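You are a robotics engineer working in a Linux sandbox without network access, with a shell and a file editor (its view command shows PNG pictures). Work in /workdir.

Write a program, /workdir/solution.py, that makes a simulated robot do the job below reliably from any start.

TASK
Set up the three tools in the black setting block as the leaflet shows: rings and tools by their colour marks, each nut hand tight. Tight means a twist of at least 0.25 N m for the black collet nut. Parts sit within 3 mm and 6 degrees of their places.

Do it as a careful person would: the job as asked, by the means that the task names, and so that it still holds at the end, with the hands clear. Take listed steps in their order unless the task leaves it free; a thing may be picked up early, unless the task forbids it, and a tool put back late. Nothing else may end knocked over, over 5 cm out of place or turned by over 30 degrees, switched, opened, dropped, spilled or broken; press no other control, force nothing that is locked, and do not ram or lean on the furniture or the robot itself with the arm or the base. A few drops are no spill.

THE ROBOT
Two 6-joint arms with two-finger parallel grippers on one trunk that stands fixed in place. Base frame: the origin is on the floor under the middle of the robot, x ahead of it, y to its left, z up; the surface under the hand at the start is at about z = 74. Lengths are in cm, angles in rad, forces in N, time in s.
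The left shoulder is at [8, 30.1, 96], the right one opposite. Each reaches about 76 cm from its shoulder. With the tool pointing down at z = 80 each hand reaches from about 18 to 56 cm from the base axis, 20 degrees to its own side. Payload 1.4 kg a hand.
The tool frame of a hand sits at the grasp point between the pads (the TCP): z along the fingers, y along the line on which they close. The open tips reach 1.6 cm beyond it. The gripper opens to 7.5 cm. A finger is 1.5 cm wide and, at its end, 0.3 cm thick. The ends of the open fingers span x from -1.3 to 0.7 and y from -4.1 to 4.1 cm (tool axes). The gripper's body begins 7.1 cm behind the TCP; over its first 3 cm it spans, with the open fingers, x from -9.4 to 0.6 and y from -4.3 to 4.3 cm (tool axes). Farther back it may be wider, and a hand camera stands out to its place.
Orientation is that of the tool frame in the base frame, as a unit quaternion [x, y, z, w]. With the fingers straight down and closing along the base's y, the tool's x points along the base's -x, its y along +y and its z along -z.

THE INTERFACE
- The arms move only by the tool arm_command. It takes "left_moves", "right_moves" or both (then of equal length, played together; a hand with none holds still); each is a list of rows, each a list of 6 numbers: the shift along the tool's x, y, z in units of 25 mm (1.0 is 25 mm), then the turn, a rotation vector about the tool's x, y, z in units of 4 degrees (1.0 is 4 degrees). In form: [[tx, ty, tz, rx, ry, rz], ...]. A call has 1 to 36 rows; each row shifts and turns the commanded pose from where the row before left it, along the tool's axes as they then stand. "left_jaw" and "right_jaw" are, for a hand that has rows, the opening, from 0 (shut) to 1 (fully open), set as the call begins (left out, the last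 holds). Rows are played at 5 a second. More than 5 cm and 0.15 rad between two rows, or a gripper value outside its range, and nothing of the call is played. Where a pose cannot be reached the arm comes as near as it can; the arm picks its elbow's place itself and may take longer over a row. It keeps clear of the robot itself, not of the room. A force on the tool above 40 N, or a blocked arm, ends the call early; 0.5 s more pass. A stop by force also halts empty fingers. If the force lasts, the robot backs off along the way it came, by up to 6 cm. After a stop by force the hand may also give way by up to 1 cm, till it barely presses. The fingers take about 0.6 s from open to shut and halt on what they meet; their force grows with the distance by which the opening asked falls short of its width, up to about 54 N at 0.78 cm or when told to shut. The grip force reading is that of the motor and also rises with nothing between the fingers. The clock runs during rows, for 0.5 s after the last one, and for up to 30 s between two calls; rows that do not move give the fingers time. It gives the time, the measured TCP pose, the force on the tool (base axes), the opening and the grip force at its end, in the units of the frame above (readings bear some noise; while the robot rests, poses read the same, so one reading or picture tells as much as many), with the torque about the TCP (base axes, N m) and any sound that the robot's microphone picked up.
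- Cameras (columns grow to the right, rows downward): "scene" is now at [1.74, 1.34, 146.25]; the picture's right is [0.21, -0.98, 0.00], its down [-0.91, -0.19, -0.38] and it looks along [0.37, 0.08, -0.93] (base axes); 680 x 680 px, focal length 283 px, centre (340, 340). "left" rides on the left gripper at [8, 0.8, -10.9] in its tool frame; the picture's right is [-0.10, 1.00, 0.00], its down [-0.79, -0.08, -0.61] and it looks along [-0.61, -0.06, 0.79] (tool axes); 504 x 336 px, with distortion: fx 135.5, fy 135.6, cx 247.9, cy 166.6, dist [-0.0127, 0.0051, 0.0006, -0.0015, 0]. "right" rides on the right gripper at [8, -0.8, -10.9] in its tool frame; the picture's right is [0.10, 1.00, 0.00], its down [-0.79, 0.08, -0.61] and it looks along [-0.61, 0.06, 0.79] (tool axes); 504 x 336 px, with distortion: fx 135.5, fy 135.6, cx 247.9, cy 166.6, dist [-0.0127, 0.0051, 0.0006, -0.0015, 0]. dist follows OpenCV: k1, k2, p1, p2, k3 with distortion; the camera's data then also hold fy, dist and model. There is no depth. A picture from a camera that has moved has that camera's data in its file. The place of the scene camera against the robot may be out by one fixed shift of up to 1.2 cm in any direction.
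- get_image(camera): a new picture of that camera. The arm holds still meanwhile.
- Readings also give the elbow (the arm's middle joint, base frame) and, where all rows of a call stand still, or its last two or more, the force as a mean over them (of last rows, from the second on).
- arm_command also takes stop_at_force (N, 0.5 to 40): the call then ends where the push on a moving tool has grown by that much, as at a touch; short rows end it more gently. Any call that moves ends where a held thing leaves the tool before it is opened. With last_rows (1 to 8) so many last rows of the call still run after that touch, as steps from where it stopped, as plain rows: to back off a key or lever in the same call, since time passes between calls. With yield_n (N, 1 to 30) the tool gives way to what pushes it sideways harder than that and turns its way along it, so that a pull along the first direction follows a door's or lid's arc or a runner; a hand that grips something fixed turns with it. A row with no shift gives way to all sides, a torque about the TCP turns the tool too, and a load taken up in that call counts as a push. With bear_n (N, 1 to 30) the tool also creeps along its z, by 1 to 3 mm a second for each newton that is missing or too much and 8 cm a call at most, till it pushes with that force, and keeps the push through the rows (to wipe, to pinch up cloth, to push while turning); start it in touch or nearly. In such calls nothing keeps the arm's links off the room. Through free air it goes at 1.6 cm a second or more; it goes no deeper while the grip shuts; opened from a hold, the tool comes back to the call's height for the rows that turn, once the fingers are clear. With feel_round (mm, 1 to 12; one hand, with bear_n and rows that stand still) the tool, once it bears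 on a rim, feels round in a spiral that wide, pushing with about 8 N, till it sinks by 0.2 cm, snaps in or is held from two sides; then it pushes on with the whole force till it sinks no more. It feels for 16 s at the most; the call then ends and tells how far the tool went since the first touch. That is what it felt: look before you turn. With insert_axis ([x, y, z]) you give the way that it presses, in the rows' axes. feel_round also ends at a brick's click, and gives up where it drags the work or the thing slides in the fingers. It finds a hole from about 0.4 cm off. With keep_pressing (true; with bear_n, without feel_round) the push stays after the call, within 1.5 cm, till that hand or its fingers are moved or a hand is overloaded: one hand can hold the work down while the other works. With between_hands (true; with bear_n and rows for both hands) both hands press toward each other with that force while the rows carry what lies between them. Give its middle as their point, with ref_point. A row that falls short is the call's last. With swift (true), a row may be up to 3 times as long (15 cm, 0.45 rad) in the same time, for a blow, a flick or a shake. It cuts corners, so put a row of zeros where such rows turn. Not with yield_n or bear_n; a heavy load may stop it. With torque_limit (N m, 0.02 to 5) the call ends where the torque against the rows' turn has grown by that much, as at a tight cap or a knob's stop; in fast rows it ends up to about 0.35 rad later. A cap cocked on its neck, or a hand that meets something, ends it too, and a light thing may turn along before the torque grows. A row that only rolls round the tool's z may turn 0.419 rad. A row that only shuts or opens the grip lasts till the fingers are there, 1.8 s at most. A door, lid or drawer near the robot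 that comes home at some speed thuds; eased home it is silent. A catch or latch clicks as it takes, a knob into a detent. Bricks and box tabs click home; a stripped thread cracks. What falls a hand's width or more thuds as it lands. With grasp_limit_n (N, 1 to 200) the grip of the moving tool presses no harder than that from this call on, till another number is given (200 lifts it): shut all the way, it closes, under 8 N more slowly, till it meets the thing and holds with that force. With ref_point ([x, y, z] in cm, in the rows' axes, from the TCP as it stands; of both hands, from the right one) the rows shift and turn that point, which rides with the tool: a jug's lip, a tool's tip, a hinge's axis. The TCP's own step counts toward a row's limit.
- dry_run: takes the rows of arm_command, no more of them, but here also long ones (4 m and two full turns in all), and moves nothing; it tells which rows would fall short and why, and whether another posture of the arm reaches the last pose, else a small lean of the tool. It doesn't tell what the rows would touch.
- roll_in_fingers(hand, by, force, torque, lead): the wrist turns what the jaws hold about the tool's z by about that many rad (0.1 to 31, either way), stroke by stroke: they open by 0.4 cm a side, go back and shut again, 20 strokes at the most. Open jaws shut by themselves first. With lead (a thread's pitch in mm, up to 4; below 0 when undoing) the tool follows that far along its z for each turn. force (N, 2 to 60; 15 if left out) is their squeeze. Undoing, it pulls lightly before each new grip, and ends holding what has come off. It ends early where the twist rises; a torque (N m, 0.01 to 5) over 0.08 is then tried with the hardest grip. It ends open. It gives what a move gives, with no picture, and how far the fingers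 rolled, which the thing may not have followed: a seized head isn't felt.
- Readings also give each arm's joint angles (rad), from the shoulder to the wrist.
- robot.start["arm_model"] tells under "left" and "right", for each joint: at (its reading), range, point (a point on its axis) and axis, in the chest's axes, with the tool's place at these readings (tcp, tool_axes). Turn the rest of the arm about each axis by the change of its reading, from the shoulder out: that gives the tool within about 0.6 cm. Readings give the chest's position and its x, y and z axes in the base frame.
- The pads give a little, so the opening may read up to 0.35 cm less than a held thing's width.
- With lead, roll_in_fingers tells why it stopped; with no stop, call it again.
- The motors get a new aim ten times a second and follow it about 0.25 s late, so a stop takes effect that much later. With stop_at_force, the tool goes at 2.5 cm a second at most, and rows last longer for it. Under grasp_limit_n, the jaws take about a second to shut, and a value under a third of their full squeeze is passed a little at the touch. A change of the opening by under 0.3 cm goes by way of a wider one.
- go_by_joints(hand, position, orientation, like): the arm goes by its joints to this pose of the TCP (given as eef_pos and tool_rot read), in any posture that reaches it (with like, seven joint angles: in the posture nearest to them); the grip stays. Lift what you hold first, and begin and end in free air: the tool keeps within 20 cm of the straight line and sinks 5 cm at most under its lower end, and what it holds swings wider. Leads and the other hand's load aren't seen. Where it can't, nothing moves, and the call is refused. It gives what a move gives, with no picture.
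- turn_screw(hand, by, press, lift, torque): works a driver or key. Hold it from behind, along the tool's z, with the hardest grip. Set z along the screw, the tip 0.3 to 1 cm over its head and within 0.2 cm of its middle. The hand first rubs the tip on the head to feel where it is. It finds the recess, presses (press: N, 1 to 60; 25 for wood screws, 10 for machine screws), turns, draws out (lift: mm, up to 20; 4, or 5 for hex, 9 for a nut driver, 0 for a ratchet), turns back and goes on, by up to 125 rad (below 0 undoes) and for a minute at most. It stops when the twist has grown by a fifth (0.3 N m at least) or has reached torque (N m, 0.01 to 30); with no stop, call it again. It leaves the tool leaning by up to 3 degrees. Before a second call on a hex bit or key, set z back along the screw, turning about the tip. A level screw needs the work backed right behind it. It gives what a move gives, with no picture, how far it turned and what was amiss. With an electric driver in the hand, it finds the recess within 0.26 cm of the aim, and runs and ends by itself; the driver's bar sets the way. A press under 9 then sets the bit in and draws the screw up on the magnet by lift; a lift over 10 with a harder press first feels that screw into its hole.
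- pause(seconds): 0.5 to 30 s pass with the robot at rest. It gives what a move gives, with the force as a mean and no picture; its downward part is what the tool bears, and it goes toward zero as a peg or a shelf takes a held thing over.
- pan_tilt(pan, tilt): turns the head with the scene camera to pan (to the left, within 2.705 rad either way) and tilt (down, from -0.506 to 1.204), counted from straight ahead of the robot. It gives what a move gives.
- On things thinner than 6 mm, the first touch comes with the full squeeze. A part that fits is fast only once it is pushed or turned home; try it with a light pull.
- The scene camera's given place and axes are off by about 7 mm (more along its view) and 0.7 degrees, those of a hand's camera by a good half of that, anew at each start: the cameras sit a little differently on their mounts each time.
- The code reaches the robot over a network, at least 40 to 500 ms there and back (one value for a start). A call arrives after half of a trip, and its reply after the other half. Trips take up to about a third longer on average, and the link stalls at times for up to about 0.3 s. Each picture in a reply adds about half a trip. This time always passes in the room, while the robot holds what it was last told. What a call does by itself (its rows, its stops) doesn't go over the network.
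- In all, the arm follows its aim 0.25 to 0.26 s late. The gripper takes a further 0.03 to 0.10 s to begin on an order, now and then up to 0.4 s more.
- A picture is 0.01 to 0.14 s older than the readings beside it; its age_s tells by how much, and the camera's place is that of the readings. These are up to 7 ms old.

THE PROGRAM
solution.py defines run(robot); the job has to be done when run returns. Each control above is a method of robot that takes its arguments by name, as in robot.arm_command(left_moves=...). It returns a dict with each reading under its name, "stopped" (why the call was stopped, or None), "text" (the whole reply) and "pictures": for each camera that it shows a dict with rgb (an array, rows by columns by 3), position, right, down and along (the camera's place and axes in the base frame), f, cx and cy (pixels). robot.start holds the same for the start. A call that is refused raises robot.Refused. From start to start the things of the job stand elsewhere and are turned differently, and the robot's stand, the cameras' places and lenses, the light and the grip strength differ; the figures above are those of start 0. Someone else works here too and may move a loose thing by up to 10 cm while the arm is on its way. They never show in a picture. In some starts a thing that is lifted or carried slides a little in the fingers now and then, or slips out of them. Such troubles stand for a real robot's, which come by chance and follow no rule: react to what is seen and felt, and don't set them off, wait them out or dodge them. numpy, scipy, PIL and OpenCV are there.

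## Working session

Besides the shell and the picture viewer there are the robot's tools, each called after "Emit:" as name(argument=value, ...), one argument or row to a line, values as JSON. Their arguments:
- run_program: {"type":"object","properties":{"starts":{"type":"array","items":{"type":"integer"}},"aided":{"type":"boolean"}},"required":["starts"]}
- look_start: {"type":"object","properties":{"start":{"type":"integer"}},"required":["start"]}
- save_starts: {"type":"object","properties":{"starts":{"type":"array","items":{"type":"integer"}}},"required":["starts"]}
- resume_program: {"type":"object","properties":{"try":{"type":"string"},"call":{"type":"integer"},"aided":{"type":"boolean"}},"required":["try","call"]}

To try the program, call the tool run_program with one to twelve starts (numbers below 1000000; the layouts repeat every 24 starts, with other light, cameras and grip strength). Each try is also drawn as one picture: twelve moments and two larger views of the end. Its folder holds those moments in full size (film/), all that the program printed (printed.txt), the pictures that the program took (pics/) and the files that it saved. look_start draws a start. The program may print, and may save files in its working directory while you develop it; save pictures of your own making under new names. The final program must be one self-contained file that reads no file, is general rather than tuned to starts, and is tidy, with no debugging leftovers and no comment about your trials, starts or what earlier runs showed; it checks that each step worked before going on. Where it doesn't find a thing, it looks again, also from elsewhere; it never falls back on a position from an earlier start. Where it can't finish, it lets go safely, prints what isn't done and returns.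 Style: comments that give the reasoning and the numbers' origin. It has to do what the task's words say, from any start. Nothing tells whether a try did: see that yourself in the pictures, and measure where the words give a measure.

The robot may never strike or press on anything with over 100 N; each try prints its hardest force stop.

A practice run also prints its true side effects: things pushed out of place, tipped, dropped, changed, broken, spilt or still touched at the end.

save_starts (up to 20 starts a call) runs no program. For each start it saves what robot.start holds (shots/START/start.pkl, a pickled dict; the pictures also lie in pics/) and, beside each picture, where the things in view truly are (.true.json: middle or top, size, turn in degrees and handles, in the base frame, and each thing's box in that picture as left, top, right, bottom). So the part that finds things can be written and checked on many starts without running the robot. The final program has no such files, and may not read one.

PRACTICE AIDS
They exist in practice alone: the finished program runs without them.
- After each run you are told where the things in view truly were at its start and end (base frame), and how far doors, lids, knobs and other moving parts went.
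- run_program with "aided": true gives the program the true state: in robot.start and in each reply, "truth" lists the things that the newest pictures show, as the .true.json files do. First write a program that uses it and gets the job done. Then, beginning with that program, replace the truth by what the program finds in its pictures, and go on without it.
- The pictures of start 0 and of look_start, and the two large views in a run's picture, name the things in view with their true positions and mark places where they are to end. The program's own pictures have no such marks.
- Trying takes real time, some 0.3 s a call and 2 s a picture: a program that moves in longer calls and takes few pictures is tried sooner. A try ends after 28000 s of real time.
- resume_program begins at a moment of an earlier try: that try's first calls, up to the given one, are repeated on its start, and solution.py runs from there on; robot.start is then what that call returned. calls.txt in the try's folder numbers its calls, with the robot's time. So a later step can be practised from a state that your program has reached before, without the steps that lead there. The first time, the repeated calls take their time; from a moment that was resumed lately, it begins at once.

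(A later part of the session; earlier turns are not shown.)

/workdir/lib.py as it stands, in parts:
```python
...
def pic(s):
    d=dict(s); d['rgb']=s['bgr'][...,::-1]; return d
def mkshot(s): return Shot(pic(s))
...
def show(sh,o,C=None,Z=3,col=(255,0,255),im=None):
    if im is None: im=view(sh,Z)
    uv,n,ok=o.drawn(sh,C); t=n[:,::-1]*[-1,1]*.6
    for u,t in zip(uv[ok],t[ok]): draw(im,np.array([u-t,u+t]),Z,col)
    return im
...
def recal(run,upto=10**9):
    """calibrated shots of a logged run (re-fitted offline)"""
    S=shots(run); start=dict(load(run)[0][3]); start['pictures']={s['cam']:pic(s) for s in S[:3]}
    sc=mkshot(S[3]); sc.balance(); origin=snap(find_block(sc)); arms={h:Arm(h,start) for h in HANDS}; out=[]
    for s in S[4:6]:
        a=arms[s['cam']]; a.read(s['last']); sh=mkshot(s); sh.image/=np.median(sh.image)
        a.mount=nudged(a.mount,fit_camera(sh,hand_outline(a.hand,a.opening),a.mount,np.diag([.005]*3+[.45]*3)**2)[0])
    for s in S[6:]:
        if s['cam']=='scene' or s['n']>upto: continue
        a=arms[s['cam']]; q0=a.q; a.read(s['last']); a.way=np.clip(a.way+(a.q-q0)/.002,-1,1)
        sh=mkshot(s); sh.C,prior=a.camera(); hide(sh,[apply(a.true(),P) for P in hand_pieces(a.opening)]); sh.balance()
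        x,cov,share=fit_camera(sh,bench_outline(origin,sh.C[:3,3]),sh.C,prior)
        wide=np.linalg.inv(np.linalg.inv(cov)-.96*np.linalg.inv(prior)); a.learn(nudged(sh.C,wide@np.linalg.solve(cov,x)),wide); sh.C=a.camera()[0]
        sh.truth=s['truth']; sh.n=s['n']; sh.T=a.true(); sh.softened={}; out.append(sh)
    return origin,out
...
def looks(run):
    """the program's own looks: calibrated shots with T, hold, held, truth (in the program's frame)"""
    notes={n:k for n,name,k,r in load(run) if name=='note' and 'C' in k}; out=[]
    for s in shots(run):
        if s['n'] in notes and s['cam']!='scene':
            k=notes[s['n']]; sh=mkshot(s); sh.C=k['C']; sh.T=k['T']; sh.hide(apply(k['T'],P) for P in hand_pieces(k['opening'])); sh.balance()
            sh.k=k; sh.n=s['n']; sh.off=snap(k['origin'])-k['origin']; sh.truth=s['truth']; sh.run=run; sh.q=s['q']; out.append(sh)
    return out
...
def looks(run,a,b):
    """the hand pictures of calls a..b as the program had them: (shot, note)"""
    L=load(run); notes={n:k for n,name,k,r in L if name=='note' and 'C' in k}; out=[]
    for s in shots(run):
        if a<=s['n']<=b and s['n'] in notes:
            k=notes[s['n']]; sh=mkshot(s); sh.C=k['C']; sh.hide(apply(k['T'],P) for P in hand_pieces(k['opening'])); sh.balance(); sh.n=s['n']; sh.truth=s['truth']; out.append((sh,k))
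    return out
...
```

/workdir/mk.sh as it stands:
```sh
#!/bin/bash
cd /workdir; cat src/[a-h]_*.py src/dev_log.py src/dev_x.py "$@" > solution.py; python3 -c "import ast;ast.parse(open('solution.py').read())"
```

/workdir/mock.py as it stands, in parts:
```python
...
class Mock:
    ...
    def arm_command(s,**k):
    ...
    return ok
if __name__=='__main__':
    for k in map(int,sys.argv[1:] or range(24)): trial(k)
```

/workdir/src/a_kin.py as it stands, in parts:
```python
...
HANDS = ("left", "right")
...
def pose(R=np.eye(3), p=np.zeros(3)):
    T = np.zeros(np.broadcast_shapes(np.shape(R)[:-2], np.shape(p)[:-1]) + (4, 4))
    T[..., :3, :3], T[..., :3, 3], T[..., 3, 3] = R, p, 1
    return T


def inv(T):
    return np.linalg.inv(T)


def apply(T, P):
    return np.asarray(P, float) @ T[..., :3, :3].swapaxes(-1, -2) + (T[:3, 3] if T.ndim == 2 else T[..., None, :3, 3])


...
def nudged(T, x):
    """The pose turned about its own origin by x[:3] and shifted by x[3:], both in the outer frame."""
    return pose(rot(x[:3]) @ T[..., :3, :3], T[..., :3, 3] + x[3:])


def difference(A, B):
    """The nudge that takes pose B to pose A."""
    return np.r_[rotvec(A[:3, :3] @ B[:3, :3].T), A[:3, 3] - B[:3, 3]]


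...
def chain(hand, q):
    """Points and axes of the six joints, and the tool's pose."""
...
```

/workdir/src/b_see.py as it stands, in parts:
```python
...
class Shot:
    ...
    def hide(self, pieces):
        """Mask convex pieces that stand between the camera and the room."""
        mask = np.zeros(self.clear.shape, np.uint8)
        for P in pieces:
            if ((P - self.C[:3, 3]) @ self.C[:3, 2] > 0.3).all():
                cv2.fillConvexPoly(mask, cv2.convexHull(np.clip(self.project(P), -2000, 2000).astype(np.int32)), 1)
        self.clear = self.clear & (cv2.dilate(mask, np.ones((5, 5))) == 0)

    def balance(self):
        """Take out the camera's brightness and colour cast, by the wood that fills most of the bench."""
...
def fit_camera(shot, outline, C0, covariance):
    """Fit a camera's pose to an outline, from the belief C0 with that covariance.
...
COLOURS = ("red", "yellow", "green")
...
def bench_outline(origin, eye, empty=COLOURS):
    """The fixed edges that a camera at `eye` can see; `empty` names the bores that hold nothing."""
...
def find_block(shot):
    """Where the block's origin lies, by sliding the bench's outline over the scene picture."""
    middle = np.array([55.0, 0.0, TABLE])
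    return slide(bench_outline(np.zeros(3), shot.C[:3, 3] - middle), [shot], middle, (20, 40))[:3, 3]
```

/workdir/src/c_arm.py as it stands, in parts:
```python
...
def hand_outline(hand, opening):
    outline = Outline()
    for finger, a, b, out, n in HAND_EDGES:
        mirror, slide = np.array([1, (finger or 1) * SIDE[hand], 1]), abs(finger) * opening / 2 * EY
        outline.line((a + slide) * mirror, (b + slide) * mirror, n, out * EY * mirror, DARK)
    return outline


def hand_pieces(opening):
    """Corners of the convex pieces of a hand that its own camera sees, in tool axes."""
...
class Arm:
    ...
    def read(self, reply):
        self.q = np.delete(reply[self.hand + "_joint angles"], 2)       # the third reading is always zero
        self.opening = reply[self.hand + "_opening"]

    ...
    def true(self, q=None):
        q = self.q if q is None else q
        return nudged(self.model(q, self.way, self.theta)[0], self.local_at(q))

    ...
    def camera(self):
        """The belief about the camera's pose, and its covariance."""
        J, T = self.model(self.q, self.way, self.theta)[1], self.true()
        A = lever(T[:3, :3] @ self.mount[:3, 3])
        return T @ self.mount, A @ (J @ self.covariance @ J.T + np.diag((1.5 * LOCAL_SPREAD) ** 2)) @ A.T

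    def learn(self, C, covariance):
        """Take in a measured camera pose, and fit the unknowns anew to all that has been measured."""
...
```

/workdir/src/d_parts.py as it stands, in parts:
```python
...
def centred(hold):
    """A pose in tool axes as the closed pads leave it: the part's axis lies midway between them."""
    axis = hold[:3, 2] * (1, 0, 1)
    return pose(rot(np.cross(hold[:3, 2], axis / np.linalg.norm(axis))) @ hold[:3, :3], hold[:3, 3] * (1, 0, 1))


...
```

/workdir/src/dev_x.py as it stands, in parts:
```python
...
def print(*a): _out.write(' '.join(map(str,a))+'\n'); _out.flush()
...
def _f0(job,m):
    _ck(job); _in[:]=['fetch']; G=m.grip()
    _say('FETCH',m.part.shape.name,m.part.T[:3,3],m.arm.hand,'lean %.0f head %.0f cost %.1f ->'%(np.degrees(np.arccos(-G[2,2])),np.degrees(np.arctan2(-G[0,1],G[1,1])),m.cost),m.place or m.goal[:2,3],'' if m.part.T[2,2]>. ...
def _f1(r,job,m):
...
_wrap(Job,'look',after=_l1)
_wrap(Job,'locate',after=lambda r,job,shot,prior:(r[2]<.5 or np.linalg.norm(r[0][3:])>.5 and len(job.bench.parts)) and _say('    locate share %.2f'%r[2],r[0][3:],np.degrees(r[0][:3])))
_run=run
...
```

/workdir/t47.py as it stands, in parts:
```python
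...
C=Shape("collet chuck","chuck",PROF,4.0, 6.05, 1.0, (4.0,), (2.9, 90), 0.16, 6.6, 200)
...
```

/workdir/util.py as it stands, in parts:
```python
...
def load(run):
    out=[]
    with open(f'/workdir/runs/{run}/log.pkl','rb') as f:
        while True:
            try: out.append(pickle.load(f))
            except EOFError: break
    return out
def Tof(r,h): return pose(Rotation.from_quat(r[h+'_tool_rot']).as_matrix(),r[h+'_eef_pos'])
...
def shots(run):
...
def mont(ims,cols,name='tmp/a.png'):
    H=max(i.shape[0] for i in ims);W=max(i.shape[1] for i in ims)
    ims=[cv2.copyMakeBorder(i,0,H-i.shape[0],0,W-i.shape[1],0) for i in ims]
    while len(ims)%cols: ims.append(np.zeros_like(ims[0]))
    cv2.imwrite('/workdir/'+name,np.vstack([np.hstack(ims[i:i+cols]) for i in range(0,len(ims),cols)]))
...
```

View /workdir/tmp/a.png

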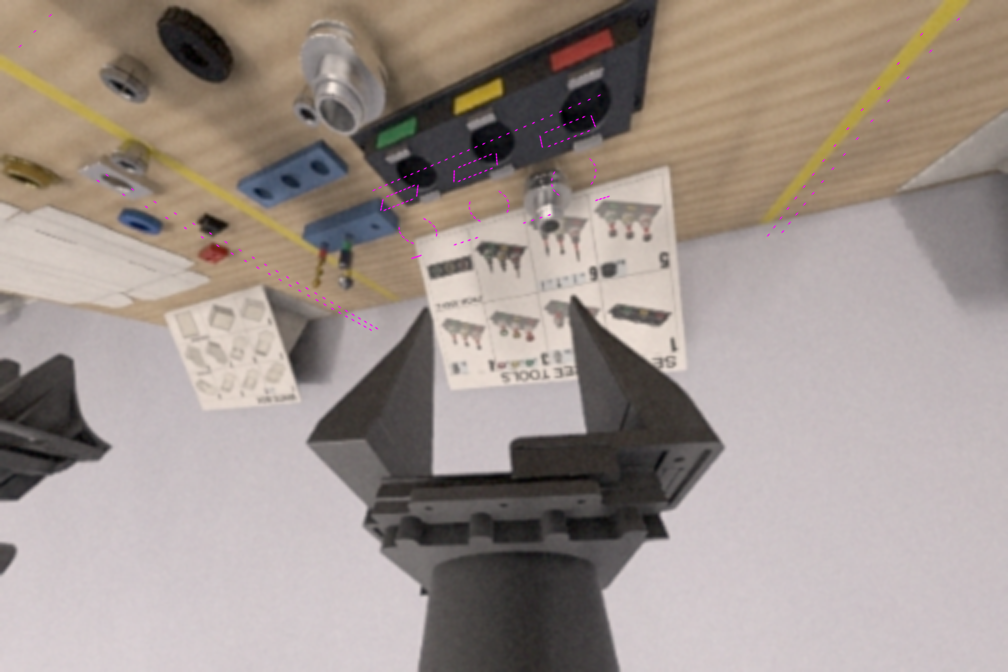

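```bash
cd /workdir; cat > t55.py <<'E'
from lib import *
def replay(run,upto=23,verbose=True):
    S=shots(run); start=dict(load(run)[0][3]); start['pictures']={s['cam']:pic(s) for s in S[:3]}
    arms={h:Arm(h,start) for h in HANDS}; N={n:k for n,name,k,r in load(run) if name=='note' and 'C' in k}; W={}
    for n,name,k,r in load(run):
        if name=='note' and 'arms' in k:
            for h,a in k['arms'].items(): W[h]=a['way']
        if n in N and name=='note' and 'C' in k: N[n]['way']=W[k['hand']]
    for s in S[3:5]:
        a=arms[s['cam']]; a.read(s['last']); sh=mkshot(s); sh.image/=np.median(sh.image)
        x,_,share=fit_camera(sh,hand_outline(a.hand,a.opening),a.mount,np.diag([.005]*3+[.45]*3)**2); a.mount=nudged(a.mount,x)
        if verbose: print(a.hand,'mount',x,share)
    sc=mkshot(S[5]); sc.balance(); origin=find_block(sc); out=[]
    for s in S[6:]:
        if s['cam']=='scene' or s['n']>upto: continue
        a=arms[s['cam']]; a.read(s['last']); a.way=N[s['n']]['way']
        sh=mkshot(s); sh.C,prior=a.camera(); sh.hide(apply(a.true(),P) for P in hand_pieces(a.opening)); sh.balance()
        x,cov,share=fit_camera(sh,bench_outline(origin,sh.C[:3,3]),sh.C,prior)
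        if verbose: print(s['n'],a.hand,'share %.2f'%share,np.degrees(x[:3]),x[3:],'prior sd',np.degrees(np.sqrt(np.diag(prior)[:3])),np.sqrt(np.diag(prior)[3:]))
        if share>.35:
            wide=np.linalg.inv(np.linalg.inv(cov)-.96*np.linalg.inv(prior)); a.learn(nudged(sh.C,wide@np.linalg.solve(cov,x)),wide); sh.C=a.camera()[0]
        out.append((sh,share))
    return origin,out,arms
if __name__=='__main__':
    np.set_printoptions(precision=1)
    o,out,arms=replay(sys.argv[1])
    mont([cv2.resize(show(sh,bench_outline(o,sh.C[:3,3]),Z=2)[:400],None,fx=.65,fy=.65,interpolation=cv2.INTER_AREA) for sh,_ in out[int(sys.argv[2])::2]],3)
E
python3 t55.py 027_start159 0
```

```text
left mount [-0.  -0.   0.   0.1 -0.3 -0. ] 1.0
right mount [-0.  -0.   0.  -0.9  0.2  0.8] 1.0
7 left share 0.86 [ 4.  -5.3 -0.6] [ 1.6  0.9 -0.9] prior sd [3.  3.3 3.1] [1.8 1.9 1.9]
8 right share 0.85 [ 1.1 -1.3 -2.9] [ 1.9  0.3 -0.4] prior sd [2.9 3.3 3.1] [1.8 1.9 1.9]
10 left share 0.77 [-0.4 -0.9  0.3] [-0.3 -0.4  0. ] prior sd [1.  1.1 0.5] [0.7 0.6 0.6]
11 right share 0.71 [ 0.6 -0.2  0. ] [0.5 0.1 0. ] prior sd [0.7 0.9 0.5] [0.6 0.5 0.4]
13 left share 0.85 [ 0.  -0.   0.1] [-0.1 -0.1 -0.1] prior sd [0.6 0.7 0.4] [0.4 0.4 0.3]
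14 right share 0.87 [ 0.1 -0.3  0.1] [0.2 0.  0.1] prior sd [0.6 0.7 0.4] [0.4 0.3 0.4]
16 left share 0.17 [ 0.9 -0.4  0.4] [0.4 0.1 0.1] prior sd [0.4 0.4 0.4] [0.3 0.2 0.3]
17 right share 0.92 [ 0.   0.4 -0.2] [-0. -0.  0.] prior sd [0.5 0.4 0.4] [0.3 0.2 0.3]
19 left share 0.85 [0.  0.2 0. ] [-0.2  0.1 -0.4] prior sd [0.4 0.5 0.4] [0.2 0.2 0.3]
20 right share 0.89 [ 0.   0.2 -0. ] [-0.   0.1 -0.2] prior sd [0.4 0.4 0.4] [0.2 0.2 0.3]
22 left share 0.89 [-0.   0.1 -0. ] [ 0.  -0.1 -0.1] prior sd [0.4 0.4 0.3] [0.2 0.2 0.2]
23 right share 0.82 [-0.1  0.1  0.1] [ 0.1  0.  -0. ] prior sd [0.4 0.4 0.3] [0.2 0.2 0.2]
```

View /workdir/tmp/a.png

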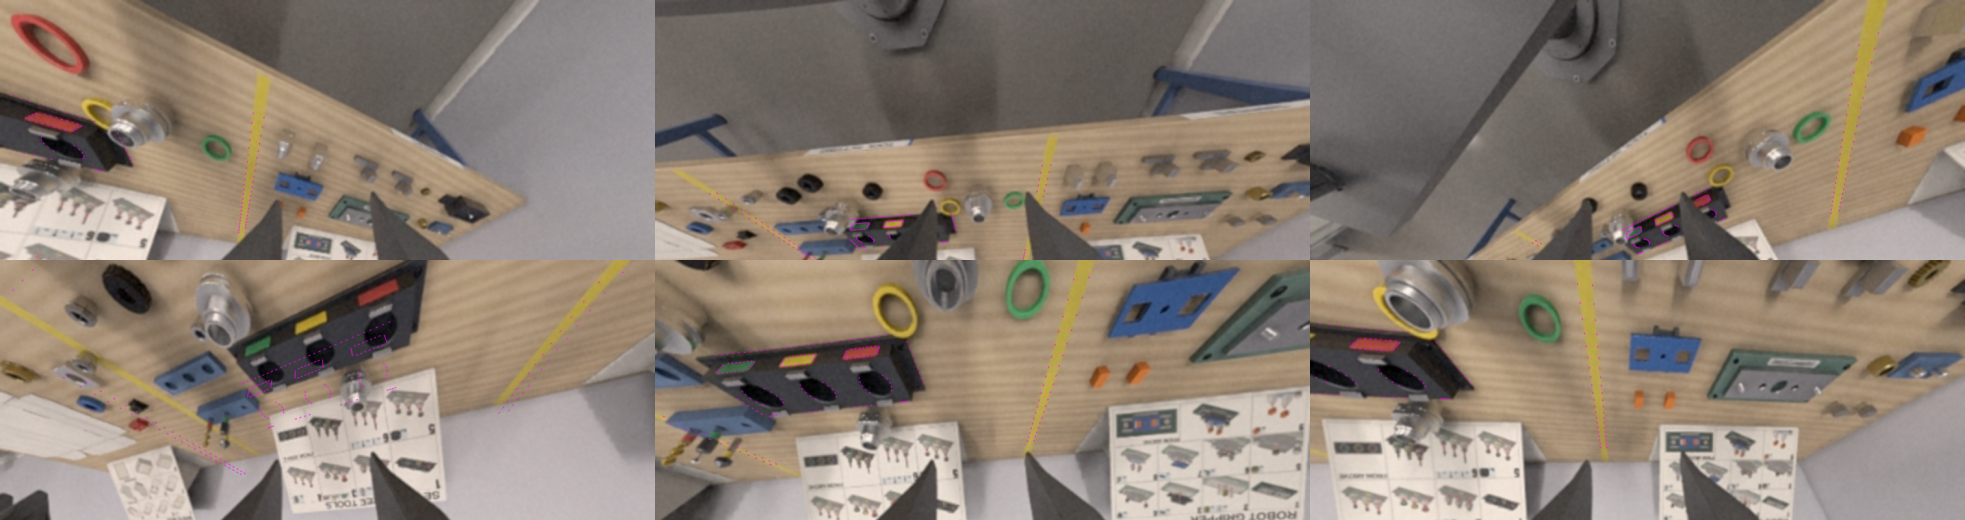

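```bash
cd /workdir; cat > t56.py <<'E'
from lib import *
L=load('027_start159')
for n,name,k,r in L:
    if 12<=n<=19 and name!='note':
        print(n,name,r.get('time'),r.get('left_eef_pos'),r.get('left_joint angles'),[(c,np.round(p['position'],1),p.get('age_s')) for c,p in r['pictures'].items()],len(k.get('left_moves',[])),r.get('stopped'))
        if n==15: print(r['text'][:600])
    if 12<=n<=19 and name=='note' and 'arms' in k: print('   wanted',k['arms']['left']['wanted'],k['arms']['left']['aim'][:3,3])
# all runs: how far does the picture's camera stand from the one of the last reading?
import os
for run in sorted(os.listdir('runs')):
    if run<'018' or not os.path.exists(f'runs/{run}/log.pkl'): continue
    L=[x for x in load(run) if x[1]!='note']; st=L[0][3]; M={h:inv(Tof(st,h))@pose(np.array([st['pictures'][h][k] for k in('right','down','along')]).T,st['pictures'][h]['position']) for h in HANDS} if 'left' in st.get('pictures',{}) else None
    if not M: continue
    last=st; bad=[]
    for n,name,k,r in L[1:]:
        if name=='get_image' and k['camera'] in HANDS:
            h=k['camera']; p=r['pictures'][h]; C=pose(np.array([p[k] for k in('right','down','along')]).T,p['position']); d=difference(C,Tof(last,h)@M[h])
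            if np.linalg.norm(d[3:])>.12: bad.append((n,round(np.linalg.norm(d[3:]),2)))
        elif 'left_eef_pos' in r: last=r
    print(run,bad)
E
python3 t56.py
```

```text
12 arm_command 19.6 [30.19, 12.8, 99.99] [0.613, 0.264, 0.0, 1.447, 1.428, 1.587, 0.096] [] 12 None
   wanted [0.613 0.264 1.447 1.428 1.587 0.096] [30.245 12.589 99.997]
13 get_image None None None [('left', array([ 23.6,  17.4, 110.8]), 0.037)] 0 None
14 get_image None None None [('right', array([ 23.5, -48. , 110.4]), 0.026)] 0 None
15 arm_command 23.4 [50.13, 8.78, 98.83] [0.463, 0.876, 0.0, 0.524, 1.417, 1.663, 0.183] [] 12 None
time: 23.4
left_eef_pos: [50.13, 8.78, 98.83]
left_tool_rot: [0.131, 0.977, -0.008, 0.167]
left_wrist_force: [5.4, -3.5, 3.4]
left_ft_torque: [0.0, 0.1, 0.01]
left_opening: 7.5
left_grip_force: 0.0
left_joint angles: [0.463, 0.876, 0.0, 0.524, 1.417, 1.663, 0.183]
left_elbow: [25.9, 20.0, 112.9]
right_eef_pos: [49.61, -49.82, 99.69]
right_tool_rot: [0.063, 0.974, -0.027, 0.214]
right_wrist_force: [-4.2, 1.6, -2.1]
right_ft_torque: [0.0, 0.04, -0.03]
right_opening: 7.5
right_grip_force: 0.1
right_joint angles: [-0.436, 0.62, 0.0, 0.956, 1.141, 1.466, -0.286]
right_elbow: [21.7, -37.29, 117.5]
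l
   wanted [0.463 0.876 0.524 1.417 1.663 0.183] [50.634  9.182 98.97 ]
16 get_image None None None [('left', array([ 39.8,  12.2, 106.5]), 0.016)] 0 None
17 get_image None None None [('right', array([ 37.8, -48.8, 106.4]), 0.041)] 0 None
18 arm_command 27.2 [53.58, 30.59, 98.46] [-0.01, 0.714, 0.0, 0.833, 1.251, 1.576, -0.002] [] 12 None
   wanted [-0.01   0.714  0.833  1.251  1.576 -0.002] [53.795 30.772 99.494]
19 get_image None None None [('left', array([ 42.5,  31.3, 106. ]), 0.031)] 0 None
018_start25 [(2, np.float64(0.18)), (3, np.float64(0.16)), (7, np.float64(0.14))]
018_start31 [(3, np.float64(0.17)), (31, np.float64(0.14)), (46, np.float64(0.19)), (94, np.float64(0.13))]
018_start32 [(2, np.float64(0.16)), (7, np.float64(0.14))]
018_start35 [(3, np.float64(0.19)), (26, np.float64(0.14)), (42, np.float64(0.13)), (69, np.float64(0.17)), (87, np.float64(0.14)), (92, np.float64(0.12)), (107, np.float64(0.13)), (123, np.float64(0.23)), (128, np.float64(0.16)), (140, np.float64(0.23)), (292, np.float64(0.13)), (356, np.float64(0.13)), (388, np.float64(0.14)), (399, np.float64(0.13)), (409, np.float64(0.16))]
019_start48 []
019_start49 []
019_start50 [(3, np.float64(0.13)), (17, np.float64(0.14))]
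019_start51 [(2, np.float64(0.23)), (13, np.float64(0.14))]
019_start52 [(3, np.float64(0.14))]
019_start53 [(2, np.float64(0.12))]
019_start55 [(3, np.float64(0.13))]
019_start56 [(2, np.float64(0.24)), (3, np.float64(0.19)), (23, np.float64(0.12))]
020_start48 [(3, np.float64(0.15)), (23, np.float64(0.15)), (129, np.float64(0.16)), (166, np.float64(0.13)), (419, np.float64(0.13))]
020_start49 [(51, np.float64(0.14))]
020_start50 [(3, np.float64(0.13)), (33, np.float64(0.22)), (45, np.float64(0.21)), (57, np.float64(0.19)), (68, np.float64(0.21)), (145, np.float64(0.19)), (321, np.float64(0.13)), (437, np.float64(0.13))]
020_start51 [(2, np.float64(0.24)), (16, np.float64(0.14)), (52, np.float64(0.21)), (70, np.float64(0.19)), (76, np.float64(0.17)), (84, np.float64(0.17)), (116, np.float64(0.13)), (125, np.float64(0.13)), (130, np.float64(0.12)), (137, np.float64(0.12)), (276, np.float64(0.16)), (311, np.float64(0.21)), (317, np.float64(0.14)), (328, np.float64(0.14)), (330, np.float64(0.12)), (419, np.float64(0.12)), (432, np.float64(0.18)), (442, np.float64(0.13)), (452, np.float64(0.12))]
020_start52 [(3, np.float64(0.14)), (73, np.float64(0.18)), (81, np.float64(0.17)), (399, np.float64(0.14)), (454, np.float64(0.13)), (476, np.float64(0.13)), (483, np.float64(0.14)), (496, np.float64(0.13)), (563, np.float64(0.3)), (578, np.float64(0.12))]
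020_start53 [(2, np.float64(0.12))]
020_start55 [(3, np.float64(0.13)), (54, np.float64(0.15)), (63, np.float64(0.13)), (74, np.float64(0.15)), (84, np.float64(0.14)), (102, np.float64(0.13)), (115, np.float64(0.12)), (127, np.float64(0.12)), (167, np.float64(0.12)), (352, np.float64(0.17)), (469, np.float64(0.14)), (520, np.float64(0.12)), (541, np.float64(0.13)), (615, np.float64(0.13)), (617, np.float64(0.14)), (657, np.float64(0.18)), (663, np.float64(0.14)), (724, np.float64(0.14)), (738, np.float64(0.2)), (762, np.float64(0.15)), (771, np.float64(0.16)), (784, np.float64(0.15)), (809, np.float64(0.13))]
020_start56 [(2, np.float64(0.24)), (3, np.float64(0.19)), (23, np.float64(0.13)), (46, np.float64(0.19)), (53, np.float64(0.21)), (64, np.float64(0.19)), (67, np.float64(0.22)), (74, np.float64(0.17)), (85, np.float64(0.14)), (134, np.float64(0.27)), (144, np.float64(0.15)), (147, np.float64(0.25)), (150, np.float64(0.13)), (151, np.float64(0.17)), (164, np.float64(0.17)), (196, np.float64(0.17)), (200, np.float64(0.22)), (208, np.float64(0.23))]
023_start72 [(2, np.float64(0.18)), (16, np.float64(0.13)), (23, np.float64(0.14)), (27, np.float64(0.18)), (34, np.float64(0.14)), (79, np.float64(0.15)), (89, np.float64(0.12)), (100, np.float64(0.17)), (103, np.float64(0.18)), (121, np.float64(0.12)), (130, np.float64(0.12)), (163, np.float64(0.18)), (170, np.float64(0.22)), (182, np.float64(0.18)), (185, np.float64(0.12)), (202, np.float64(0.12)), (205, np.float64(0.21)), (246, np.float64(0.18)), (388, np.float64(0.15)), (403, np.float64(0.15)), (501, np.float64(0.22)), (507, np.float64(0.2)), (516, np.float64(0.17))]
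023_start73 [(3, np.float64(0.18)), (33, np.float64(0.13)), (47, np.float64(0.15)), (61, np.float64(0.12)), (139, np.float64(0.12)), (202, np.float64(0.14)), (208, np.float64(0.15)), (277, np.float64(0.13)), (343, np.float64(0.15)), (412, np.float64(0.13)), (432, np.float64(0.14)), (454, np.float64(0.17)), (460, np.float64(0.13)), (473, np.float64(0.19))]
023_start77 [(3, np.float64(0.17)), (45, np.float64(0.14)), (48, np.float64(0.14)), (55, np.float64(0.16)), (59, np.float64(0.12)), (65, np.float64(0.13)), (79, np.float64(0.12)), (106, np.float64(0.13)), (168, np.float64(0.13)), (171, np.float64(0.14)), (177, np.float64(0.17)), (187, np.float64(0.15)), (225, np.float64(0.19)), (243, np.float64(0.13)), (270, np.float64(0.12)), (336, np.float64(0.13)), (342, np.float64(0.13)), (353, np.float64(0.14)), (501, np.float64(0.17)), (510, np.float64(0.13)), (531, np.float64(0.16)), (569, np.float64(0.14)), (575, np.float64(0.13)), (611, np.float64(0.12)), (615, np.float64(0.14)), (632, np.float64(0.15)), (701, np.float64(0.14)), (704, np.float64(0.13)), (711, np.float64(0.68))]
023_start79 [(3, np.float64(0.16)), (27, np.float64(0.15)), (47, np.float64(0.15)), (65, np.float64(0.14)), (74, np.float64(0.12)), (77, np.float64(0.12)), (85, np.float64(0.2)), (110, np.float64(0.15)), (126, np.float64(0.12)), (158, np.float64(0.12)), (184, np.float64(0.14)), (203, np.float64(0.15)), (251, np.float64(0.14)), (300, np.float64(0.13)), (314, np.float64(0.14)), (362, np.float64(0.13))]
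023_start80 [(2, np.float64(0.15)), (3, np.float64(0.15)), (7, np.float64(0.13)), (10, np.float64(0.14)), (17, np.float64(0.12)), (48, np.float64(0.16)), (65, np.float64(0.14)), (152, np.float64(0.15)), (409, np.float64(0.13)), (576, np.float64(0.12))]
023_start84 [(3, np.float64(0.16)), (13, np.float64(0.13)), (39, np.float64(0.14)), (59, np.float64(0.14)), (117, np.float64(0.14)), (120, np.float64(0.14)), (137, np.float64(0.14)), (173, np.float64(0.3)), (195, np.float64(0.13)), (198, np.float64(0.12)), (215, np.float64(0.13)), (273, np.float64(0.13)), (274, np.float64(0.14)), (276, np.float64(0.14)), (287, np.float64(0.14)), (329, np.float64(0.14)), (351, np.float64(0.19)), (354, np.float64(0.12))]
023_start88 [(3, np.float64(0.14)), (13, np.float64(0.15)), (16, np.float64(0.13)), (27, np.float64(0.19)), (69, np.float64(0.12)), (77, np.float64(0.13)), (88, np.float64(0.14)), (114, np.float64(0.17)), (120, np.float64(0.19)), (130, np.float64(0.14)), (154, np.float64(0.13)), (197, np.float64(0.23)), (210, np.float64(0.15)), (213, np.float64(0.15)), (226, np.float64(0.27)), (235, np.float64(0.18)), (243, np.float64(0.21)), (254, np.float64(0.13)), (338, np.float64(0.22)), (345, np.float64(0.14)), (353, np.float64(0.15)), (355, np.float64(0.14)), (559, np.float64(0.16)), (572, np.float64(0.16))]
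023_start94 [(2, np.float64(0.18)), (3, np.float64(0.2)), (46, np.float64(0.14)), (56, np.float64(0.12)), (77, np.float64(0.12)), (80, np.float64(0.13)), (86, np.float64(0.12)), (91, np.float64(0.13)), (110, np.float64(0.14)), (117, np.float64(0.24)), (133, np.float64(0.19)), (160, np.float64(0.14)), (166, np.float64(0.16)), (176, np.float64(0.12)), (179, np.float64(0.17)), (185, np.float64(0.18)), (195, np.float64(0.19)), (222, np.float64(0.2)), (228, np.float64(0.13)), (239, np.float64(0.14)), (474, np.float64(0.13)), (495, np.float64(0.24)), (502, np.float64(0.17)), (522, np.float64(0.17)), (537, np.float64(0.16)), (573, np.float64(0.17)), (584, np.float64(0.14))]
025_start100 [(3, np.float64(0.14)), (14, np.float64(0.15)), (71, np.float64(0.17)), (80, np.float64(0.13)), (137, np.float64(0.16))]
025_start102 [(3, np.float64(0.14)), (46, np.float64(0.14)), (66, np.float64(0.13)), (157, np.float64(0.12))]
025_start105 []
025_start98 [(47, np.float64(0.24)), (146, np.float64(0.12))]
026_start120 [(77, np.float64(0.13)), (83, np.float64(0.14)), (105, np.float64(0.14)), (116, np.float64(0.15)), (130, np.float64(0.13))]
026_start123 [(2, np.float64(0.22)), (3, np.float64(0.14)), (19, np.float64(0.14)), (22, np.float64(0.12)), (55, np.float64(0.16)), (60, np.float64(0.15)), (66, np.float64(0.12)), (79, np.float64(0.18)), (86, np.float64(0.15)), (116, np.float64(0.18)), (119, np.float64(0.15)), (126, np.float64(0.3)), (129, np.float64(0.3)), (151, np.float64(0.16)), (166, np.float64(0.12)), (178, np.float64(0.13)), (193, np.float64(0.13)), (202, np.float64(0.16)), (208, np.float64(0.14)), (229, np.float64(0.14)), (262, np.float64(0.12)), (265, np.float64(0.14)), (268, np.float64(0.13)), (271, np.float64(0.14)), (289, np.float64(0.14)), (292, np.float64(0.12)), (298, np.float64(0.12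)), (310, np.float64(0.13)), (313, np.float64(0.13)), (325, np.float64(0.15)), (334, np.float64(0.18)), (356, np.float64(0.12)), (362, np.float64(0.13)), (377, np.float64(0.13)), (380, np.float64(0.13)), (398, np.float64(0.15)), (404, np.float64(0.15))]
026_start128 [(2, np.float64(0.15)), (44, np.float64(0.13)), (47, np.float64(0.13)), (96, np.float64(0.16)), (129, np.float64(0.14)), (153, np.float64(0.25)), (160, np.float64(0.15))]
026_start131 [(2, np.float64(0.16)), (46, np.float64(0.12)), (49, np.float64(0.22)), (60, np.float64(0.12)), (80, np.float64(0.13)), (116, np.float64(0.2)), (118, np.float64(0.18))]
027_start150 [(2, np.float64(0.14)), (3, np.float64(0.16)), (23, np.float64(0.12)), (50, np.float64(0.17)), (58, np.float64(0.15)), (68, np.float64(0.17)), (119, np.float64(0.13)), (170, np.float64(0.13)), (190, np.float64(0.17)), (212, np.float64(0.22)), (218, np.float64(0.13)), (229, np.float64(0.18)), (291, np.float64(0.16)), (360, np.float64(0.14)), (377, np.float64(0.17)), (381, np.float64(0.13)), (431, np.float64(0.17)), (437, np.float64(0.14)), (445, np.float64(0.19)), (450, np.float64(0.13)), (470, np.float64(0.4)), (487, np.float64(0.14)), (491, np.float64(0.15)), (497, np.float64(0.14)), (505, np.float64(0.22)), (508, np.float64(0.12)), (539, np.float64(0.23)), (554, np.float64(0.21))]
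027_start153 [(2, np.float64(0.14)), (62, np.float64(0.21)), (68, np.float64(0.13)), (90, np.float64(0.15)), (99, np.float64(0.12)), (196, np.float64(0.15)), (199, np.float64(0.14)), (202, np.float64(0.13)), (541, np.float64(0.12))]
027_start154 [(2, np.float64(0.18)), (3, np.float64(0.18)), (13, np.float64(0.14)), (48, np.float64(0.13)), (74, np.float64(0.17)), (96, np.float64(0.17)), (105, np.float64(0.17)), (120, np.float64(0.19)), (126, np.float64(0.15)), (140, np.float64(0.18)), (149, np.float64(0.19)), (173, np.float64(0.22)), (228, np.float64(0.18)), (234, np.float64(0.15)), (243, np.float64(0.12)), (332, np.float64(0.19)), (339, np.float64(0.14)), (342, np.float64(0.15)), (361, np.float64(0.14)), (502, np.float64(0.12)), (507, np.float64(0.27)), (514, np.float64(0.19)), (525, np.float64(0.22)), (539, np.float64(0.16)), (561, np.float64(0.12)), (572, np.float64(0.16))]
027_start156 [(3, np.float64(0.13)), (38, np.float64(0.12)), (45, np.float64(0.14)), (47, np.float64(0.16)), (74, np.float64(0.19)), (115, np.float64(0.13)), (122, np.float64(0.2)), (126, np.float64(0.15)), (163, np.float64(0.19)), (166, np.float64(0.3)), (169, np.float64(0.2)), (177, np.float64(0.19)), (264, np.float64(0.15)), (292, np.float64(0.13)), (310, np.float64(0.13)), (316, np.float64(0.12)), (470, np.float64(0.15)), (830, np.float64(0.14)), (831, np.float64(0.47)), (950, np.float64(0.54)), (1026, np.float64(0.28)), (1028, np.float64(0.25))]
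027_start157 [(2, np.float64(0.25)), (3, np.float64(0.18)), (7, np.float64(0.16)), (23, np.float64(0.14)), (54, np.float64(0.26)), (62, np.float64(0.25)), (65, np.float64(0.14)), (71, np.float64(0.22)), (83, np.float64(0.23)), (86, np.float64(0.14)), (92, np.float64(0.16)), (151, np.float64(0.13)), (154, np.float64(0.23)), (160, np.float64(0.13)), (168, np.float64(0.12)), (193, np.float64(0.19)), (199, np.float64(0.14)), (213, np.float64(0.2)), (279, np.float64(0.15)), (357, np.float64(0.13)), (400, np.float64(0.14)), (406, np.float64(0.16)), (421, np.float64(0.26)), (430, np.float64(0.19)), (440, np.float64(0.15)), (444, np.float64(0.13)), (450, np.float64(0.17)), (459, np.float64(0.16)), (463, np.float64(0.14)), (477, np.float64(0.16)), (488, np.float64(0.17)), (491, np.float64(0.15)), (502, np.float64(0.15))]
027_start158 [(2, np.float64(0.2)), (3, np.float64(0.13)), (13, np.float64(0.13)), (34, np.float64(0.13)), (45, np.float64(0.19)), (64, np.float64(0.15)), (78, np.float64(0.29)), (81, np.float64(0.14)), (144, np.float64(0.13)), (188, np.float64(0.12)), (192, np.float64(0.13)), (198, np.float64(0.13)), (226, np.float64(0.16)), (234, np.float64(0.12)), (254, np.float64(0.13)), (275, np.float64(0.32)), (282, np.float64(0.18)), (285, np.float64(0.22)), (294, np.float64(0.18)), (320, np.float64(0.17)), (337, np.float64(0.15)), (454, np.float64(0.18)), (460, np.float64(0.14)), (468, np.float64(0.14)), (471, np.float64(0.12)), (549, np.float64(0.15)), (555, np.float64(0.12)), (588, np.float64(0.13)), (600, np.float64(0.13)), (604, np.float64(0.15)), (615, np.float64(0.17))]
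027_start159 [(2, np.float64(0.22)), (3, np.float64(0.15)), (16, np.float64(0.15)), (27, np.float64(0.22)), (101, np.float64(0.13)), (102, np.float64(0.12)), (104, np.float64(0.16)), (163, np.float64(0.14)), (211, np.float64(0.14)), (220, np.float64(0.12)), (221, np.float64(0.12)), (226, np.float64(0.13)), (247, np.float64(0.12)), (263, np.float64(0.13)), (274, np.float64(0.13)), (281, np.float64(0.13)), (283, np.float64(0.35)), (289, np.float64(0.15)), (340, np.float64(0.15)), (347, np.float64(0.12)), (351, np.float64(0.3)), (353, np.float64(0.24)), (360, np.float64(0.13)), (381, np.float64(0.13)), (408, np.float64(0.12)), (411, np.float64(0.16)), (415, np.float64(0.13)), (418, np.float64(0.12))]
027_start161 [(3, np.float64(0.16)), (133, np.float64(0.19)), (157, np.float64(0.13)), (208, np.float64(0.16)), (224, np.float64(0.12)), (227, np.float64(0.19)), (247, np.float64(0.15)), (356, np.float64(0.12)), (360, np.float64(0.14)), (366, np.float64(0.12)), (383, np.float64(0.14)), (390, np.float64(0.21)), (419, np.float64(0.12)), (438, np.float64(0.43)), (452, np.float64(0.15)), (456, np.float64(0.12)), (462, np.float64(0.15)), (486, np.float64(0.16)), (493, np.float64(0.15)), (520, np.float64(0.15)), (526, np.float64(0.13)), (547, np.float64(0.17)), (599, np.float64(0.16)), (605, np.float64(0.14)), (616, np.float64(0.15)), (621, np.float64(0.13)), (658, np.float64(0.12)), (664, np.float64(0.15)), (704, np.float64(0.19)), (716, np.float64(0.18))]
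```

```bash
cd /workdir; cat > t56.py <<'E'
from t55 import *
o,out,arms=replay('027_start159',verbose=False); sh=out[6][0]; print(o)
best=[]
for k in range(-3,4):
  for j in (-6,0,6):
    C0=nudged(sh.C,np.r_[np.radians(3*k)*sh.C[:3,0],j,0,0]); x,cov,share=fit_camera(sh,bench_outline(o,C0[:3,3]),C0,np.diag([.03]*3+[2.5]*3)**2); best.append((share,nudged(C0,x)))
share,C=max(best,key=lambda b:b[0]); d=difference(C,sh.C); print(share,np.degrees(d[:3]),d[3:])
S=[s for s in shots('027_start159') if s['cam']=='left' and 12<s['n']<110 and s['n'] in (13,16,19,95,98,101,104)]
for s in S: print(s['n'],s['file'][-14:],s['f'],s['cx'],s['cy'],s['last']['left_eef_pos'],s['last']['left_joint angles'])
print(sorted(os.listdir('runs/027_start159/pics'))[:40:3])
mont([cv2.imread(s['file'])[:230] for s in S if s['n'] in(16,101)]+[cv2.imread([s for s in shots('027_start156') if s['n']==16][0]['file'])[:230]],3)
E
python3 t56.py
```

```text
[62.   3.8 74. ]
0.8476190476190476 [-3.072 -6.057 -0.152] [ 0.93  -0.54   1.944]
13 s/016_left.png 135.5 247.9 166.6 [30.19, 12.8, 99.99] [0.613, 0.264, 0.0, 1.447, 1.428, 1.587, 0.096]
16 s/019_left.png 135.5 247.9 166.6 [50.13, 8.78, 98.83] [0.463, 0.876, 0.0, 0.524, 1.417, 1.663, 0.183]
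19 s/023_left.png 135.5 247.9 166.6 [53.58, 30.59, 98.46] [-0.01, 0.714, 0.0, 0.833, 1.251, 1.576, -0.002]
95 s/119_left.png 135.5 247.9 166.6 [35.11, 24.72, 97.55] [0.185, 0.112, 0.0, 1.71, 1.162, 1.588, 0.019]
98 s/122_left.png 135.5 247.9 166.6 [37.2, 5.94, 98.25] [0.656, 0.527, 0.0, 1.131, 1.335, 1.559, -0.038]
101 s/125_left.png 135.5 247.9 166.6 [53.46, 4.34, 97.77] [0.503, 0.892, 0.0, 0.578, 1.173, 1.611, 0.061]
104 s/129_left.png 135.5 247.9 166.6 [59.45, 24.3, 96.99] [0.101, 0.871, 0.0, 0.648, 1.134, 1.539, -0.058]
['000_left.json', '000_right.png', '002_left.json', '003_right.png', '009_left.json', '010_right.png', '013_right.json', '016_left.png', '019_left.json', '020_right.png', '024_right.json', '026_left.png', '033_left.json', '041_left.png']
```

View /workdir/tmp/a.png

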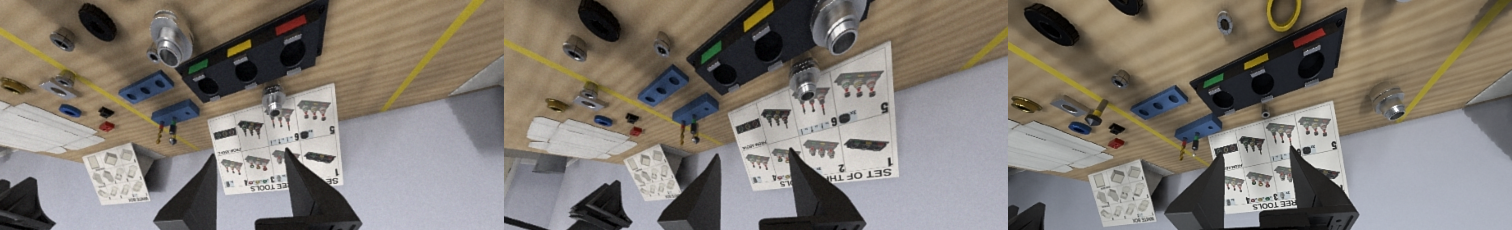

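```bash
cd /workdir; cat > t56.py <<'E'
from t55 import *
np.set_printoptions(precision=1)
run=sys.argv[1]; hand=sys.argv[2]; o,out,arms=replay(run,verbose=False); a=arms[hand]; S={s['n']:s for s in shots(run)}
for sh,k in looks(run,int(sys.argv[3]),int(sys.argv[4])):
    if k['hand']!=hand: continue
    s=S[sh.n]; best=[]; q=s['q']; ax=chain(hand,q)[1][1]
    out=lambda C:bench_outline(o,C[:3,3],[c for c in COLOURS if not any(p[2]==c for p in k['parts'])])
    x,cov,share=fit_camera(sh,out(sh.C),sh.C,np.diag([.005]*3+[.3]*3)**2); best=[(share,nudged(sh.C,x))]
    if share<.6:
      for j in (-7,0,7):
        C0=nudged(sh.C,np.r_[np.radians(j)*ax,0,0,0]); x,cov,share=fit_camera(sh,out(C0),C0,np.diag([.03]*3+[2]*3)**2); best.append((share,nudged(C0,x)))
    share,C=max(best,key=lambda b:b[0]); T=C@inv(a.mount); d=difference(T,s['T']); R=s['T'][:3,:3]
    print(sh.n,'share %.2f'%share,'q',np.degrees(q),'lean %.0f'%np.degrees(np.arccos(-R[2,2])),'pitch %.1f'%np.degrees(d[:3]@ax),'tool axes',np.degrees(d[:3]@R),'shift',d[3:],k['held'] or '','model off',np.degrees(np.linalg.norm(difference(C,sh.C)[:3])).round(1))
E
python3 t56.py 027_start159 left 0 130
```

```text
7 share 0.87 q [-37.8  22.1  72.6  77.5  88.1  -7.9] lean 8 pitch -6.6 tool axes [-0.8 -6.5  0.8] shift [2.5 1.5 0.2]  model off 0.0
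10 share 0.75 q [  0.2  -0.7 100.3  78.7  90.3   1. ] lean 2 pitch -7.3 tool axes [ 0.4 -7.3  0.2] shift [ 2.6 -0.1 -0.1]  model off 0.1
13 share 0.86 q [35.1 15.1 82.9 81.8 90.9  5.5] lean 1 pitch -7.3 tool axes [ 0.9 -7.3  0.2] shift [ 2.  -1.6 -0.2]  model off 0.0
16 share 0.82 q [26.5 50.2 30.  81.2 95.3 10.5] lean 19 pitch -14.3 tool axes [  2.9 -13.9  -1. ] shift [ 3.3 -2.2  4.2]  model off 6.8
19 share 0.87 q [-0.6 40.9 47.7 71.7 90.3 -0.1] lean 20 pitch -7.2 tool axes [ 0.2 -7.2  0.4] shift [ 2.1 -0.3  0.5]  model off 0.0
22 share 0.88 q [-24.7  44.3  37.2  79.   83.8 -13.3] lean 21 pitch -7.2 tool axes [-1.2 -7.   1.1] shift [1.9 0.6 0.3]  model off 0.0
27 share 0.71 q [ 35.2  60.2  43.2  56.   72.3 -30.8] lean 27 pitch -6.4 tool axes [-2.9 -5.2  2.2] shift [ 1.5 -1.4  0.8]  model off 0.1
33 share 0.70 q [ 18.3  59.8  41.6  56.9 104.9  24.7] lean 26 pitch -6.6 tool axes [ 2.8 -5.8 -1.2] shift [ 1.3 -0.8  0.7] collet chuck model off 0.1
75 share 0.73 q [ 18.3  62.7  32.3  61.9 104.4  24.6] lean 27 pitch -6.4 tool axes [ 2.6 -5.7 -1.3] shift [ 0.7 -0.3  0.4] collet chuck model off 0.3
92 share 0.90 q [-25.5  16.9  83.5  70.1  88.4  -5.1] lean 10 pitch -7.3 tool axes [-0.3 -7.3  0.3] shift [2.3 1.  0.1]  model off 0.1
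95 share 0.79 q [10.6  6.4 98.  66.6 91.   1.1] lean 9 pitch -7.4 tool axes [ 0.4 -7.4  0.1] shift [ 2.5 -0.6  0.2]  model off 0.2
98 share 0.84 q [37.6 30.2 64.8 76.5 89.3 -2.2] lean 8 pitch -7.5 tool axes [-0.5 -7.5  0.4] shift [ 1.7 -1.5  0.1]  model off 0.1
101 share 0.80 q [28.8 51.1 33.1 67.2 92.3  3.5] lean 29 pitch -9.5 tool axes [ 0.8 -9.5 -0. ] shift [ 2.1 -1.7  2.6]  model off 2.5
104 share 0.78 q [ 5.8 49.9 37.1 65.  88.2 -3.3] lean 28 pitch -7.4 tool axes [-0.1 -7.4  0.6] shift [ 1.4 -0.4  0.7]  model off 0.2
107 share 0.79 q [-16.8  40.3  54.1  58.9  81.4 -13.7] lean 28 pitch -7.4 tool axes [-1.2 -7.2  1.4] shift [2.1 0.4 0.8]  model off 0.1
112 share 0.73 q [15.1 57.9 45.2 51.9 87.8 -3.7] lean 25 pitch -7.1 tool axes [-0.4 -7.1  0.6] shift [ 1.7 -0.8  0.9]  model off 0.1
119 share 0.71 q [15.3 58.7 46.1 51.5 87.5 -4.3] lean 24 pitch -6.9 tool axes [-0.5 -6.8  0.5] shift [ 1.6 -0.5  0.8] collet chuck model off 0.1
130 share 0.73 q [14.7 55.5 49.3 47.8 86.3 -4. ] lean 28 pitch -7.3 tool axes [-0.3 -7.2  1. ] shift [ 1.7 -0.8  1. ]  model off 0.0
```

```bash
cd /workdir; for r in runs/02[3567]*; do echo -n "${r#runs/} "; grep -a "locate share 0.[0-3]" $r/out.txt | awk '{printf "%s(%s) ",$1,$5}'; echo; done; sed -n 1,135p src/a_kin.py | grep -n "Q_LOW\|Q_HIGH\|SHOULDER\|UPPER\|FORE\|HAND\b" | head -12
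```

```text
023_start72 
023_start73 
023_start77 
023_start79 77(0.00) 126(0.38) 178(0.00) 
023_start80 
023_start84 
023_start88 197(0.26) 226(0.08) 
023_start94 
025_start100 
025_start102 
025_start105 
025_start98 104(0.00) 
026_start120 
026_start123 
026_start128 
026_start131 
027_start150 73(0.00) 
027_start153 
027_start154 507(0.27) 
027_start156 831(0.25) 948(0.39) 
027_start157 
027_start158 
027_start159 16(0.17) 101(0.30) 193(0.35) 214(0.10) 256(0.33) 319(0.14) 340(0.09) 351(0.00) 353(0.00) 390(0.35) 411(0.15) 
027_start161 
88:UPPER, FORE, FORE_RISE = 26.4, np.hypot(24.5, 6.0), np.arctan2(6.0, 24.5)
89:WRIST, HAND, CRANK = 7.4, 16.63, 4.4
90:SHOULDER = {hand: np.array([6.0, 30.0 * SIDE[hand], 96.0]) for hand in HANDS}
91:Q_LOW = np.array([-2.583, -1.536, 0.035, -1.536, 0.035, -2.059])
92:Q_HIGH = np.array([3.019, 2.059, 3.054, 1.536, 3.107, 2.059])
99:    p2 = SHOULDER[hand] + 2.0 * R1[..., 0]
100:    p3 = p2 + UPPER * (R1 @ about(1, q[1]))[..., 2]
101:    p4 = p3 + FORE * (R1 @ about(1, q[1] + q[2] - np.pi / 2 - FORE_RISE))[..., 0]
108:    return points, axes, pose(R, p5 + HAND * R[..., 2] + CRANK * R[..., 0])
118:    x, y, z = np.moveaxis(T[..., :3, 3] - HAND * R[..., 2] - CRANK * R[..., 0] - SHOULDER[hand], -1, 0)
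123:    c = (r * r + h * h - UPPER ** 2 - FORE ** 2) / (2 * UPPER * FORE)
125:    lift, elbow = np.arctan2(r, h) - np.arctan2(FORE * np.sin(bend), UPPER + FORE * c), bend + FORE_RISE
```

```bash
cd /workdir; cat src/exp10.py | head -30; cat > src/exp14.py <<'E'

def _run(robot):
    arm=Arm.__new__(Arm); r=robot.start; Z=[[0]*6]
    def pic(tag,r):
        print(robot.n+1,tag,r['time'],r['left_eef_pos'],r['left_joint angles'],r['left_wrist_force']); robot.get_image(camera='left')
    pic('start',r); robot.get_image(camera='scene'); robot.get_image(camera='right')
    pic('wait',robot.pause(seconds=2))
    for name,row in (('up',[0,0,-.4,0,0,0]),('down',[0,0,.4,0,0,0]),('down',[0,0,.4,0,0,0]),('side',[0,.8,0,0,0,0]),('side',[0,.8,0,0,0,0]),('back',[0,-.8,0,0,0,0]),('back',[0,-.8,0,0,0,0]),('in',[.8,0,0,0,0,0]),('in',[.8,0,0,0,0,0]),('out',[-.8,0,0,0,0,0]),('out',[-.8,0,0,0,0,0])):
        pic(name,robot.arm_command(left_moves=[row]*2+Z*2))
E
./mk.sh src/exp14.py
```

```text
def _recs(run):
    f=open('/workdir/runs/%s/log.pkl'%run,'rb')
    while True:
        try: yield _pk.load(f)
        except EOFError: return
def resume_at(robot,run,ck,upto):
    job=restore(robot,run,ck); A={a.hand:a for a in job.arms}
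    for n,name,k,r in _recs(run):
        if n<=ck or n>upto: continue
        if name=='arm_command':
            for h in HANDS:
                for row in np.array(k.get(h+'_moves',[])): A[h].aim=A[h].aim@pose(rot(np.radians(4*row[3:])),2.5*row[:3])
        if name=='note' and 'arms' in k:
            for h,d in k['arms'].items():
                for key in ('way','q','bias','play','wanted','theta'): setattr(A[h],key,d[key])
    for a in job.arms: a.read(robot.start)
    return job
def run(robot):
    robot=Rec(robot); job=resume_at(robot,'020_start55',63,70); arm=job.arms[0]
    def tell(w):
        r=job.reply; c=inverse('left',arm.aim); ch=[t for t in robot.truth if 'chuck' in t['name'] and t['centre'][0]>66]
        print(w,r['time'],r['stopped'],'lag',np.degrees(c-arm.q),'tcp lag',arm.aim[:3,3]-reading(r,'left')[:3,3],'F',r['left_wrist_force'],[(t['centre'],t['tilt']) for t in ch])
    def raw(qs,forces):
        path=[]
        for q,f in zip(qs,forces):
            arm.force=arm.exerted=f*EZ; arm.exerted=arm.exerted.copy(); arm.aim0=arm.aim; p=arm.commands([q]); path+=p; arm.aim=p[-1]
        return path
    def send(a0,path,**k):
        P=np.array([a0]+path); s=inv(P[:-1])@P[1:]
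```

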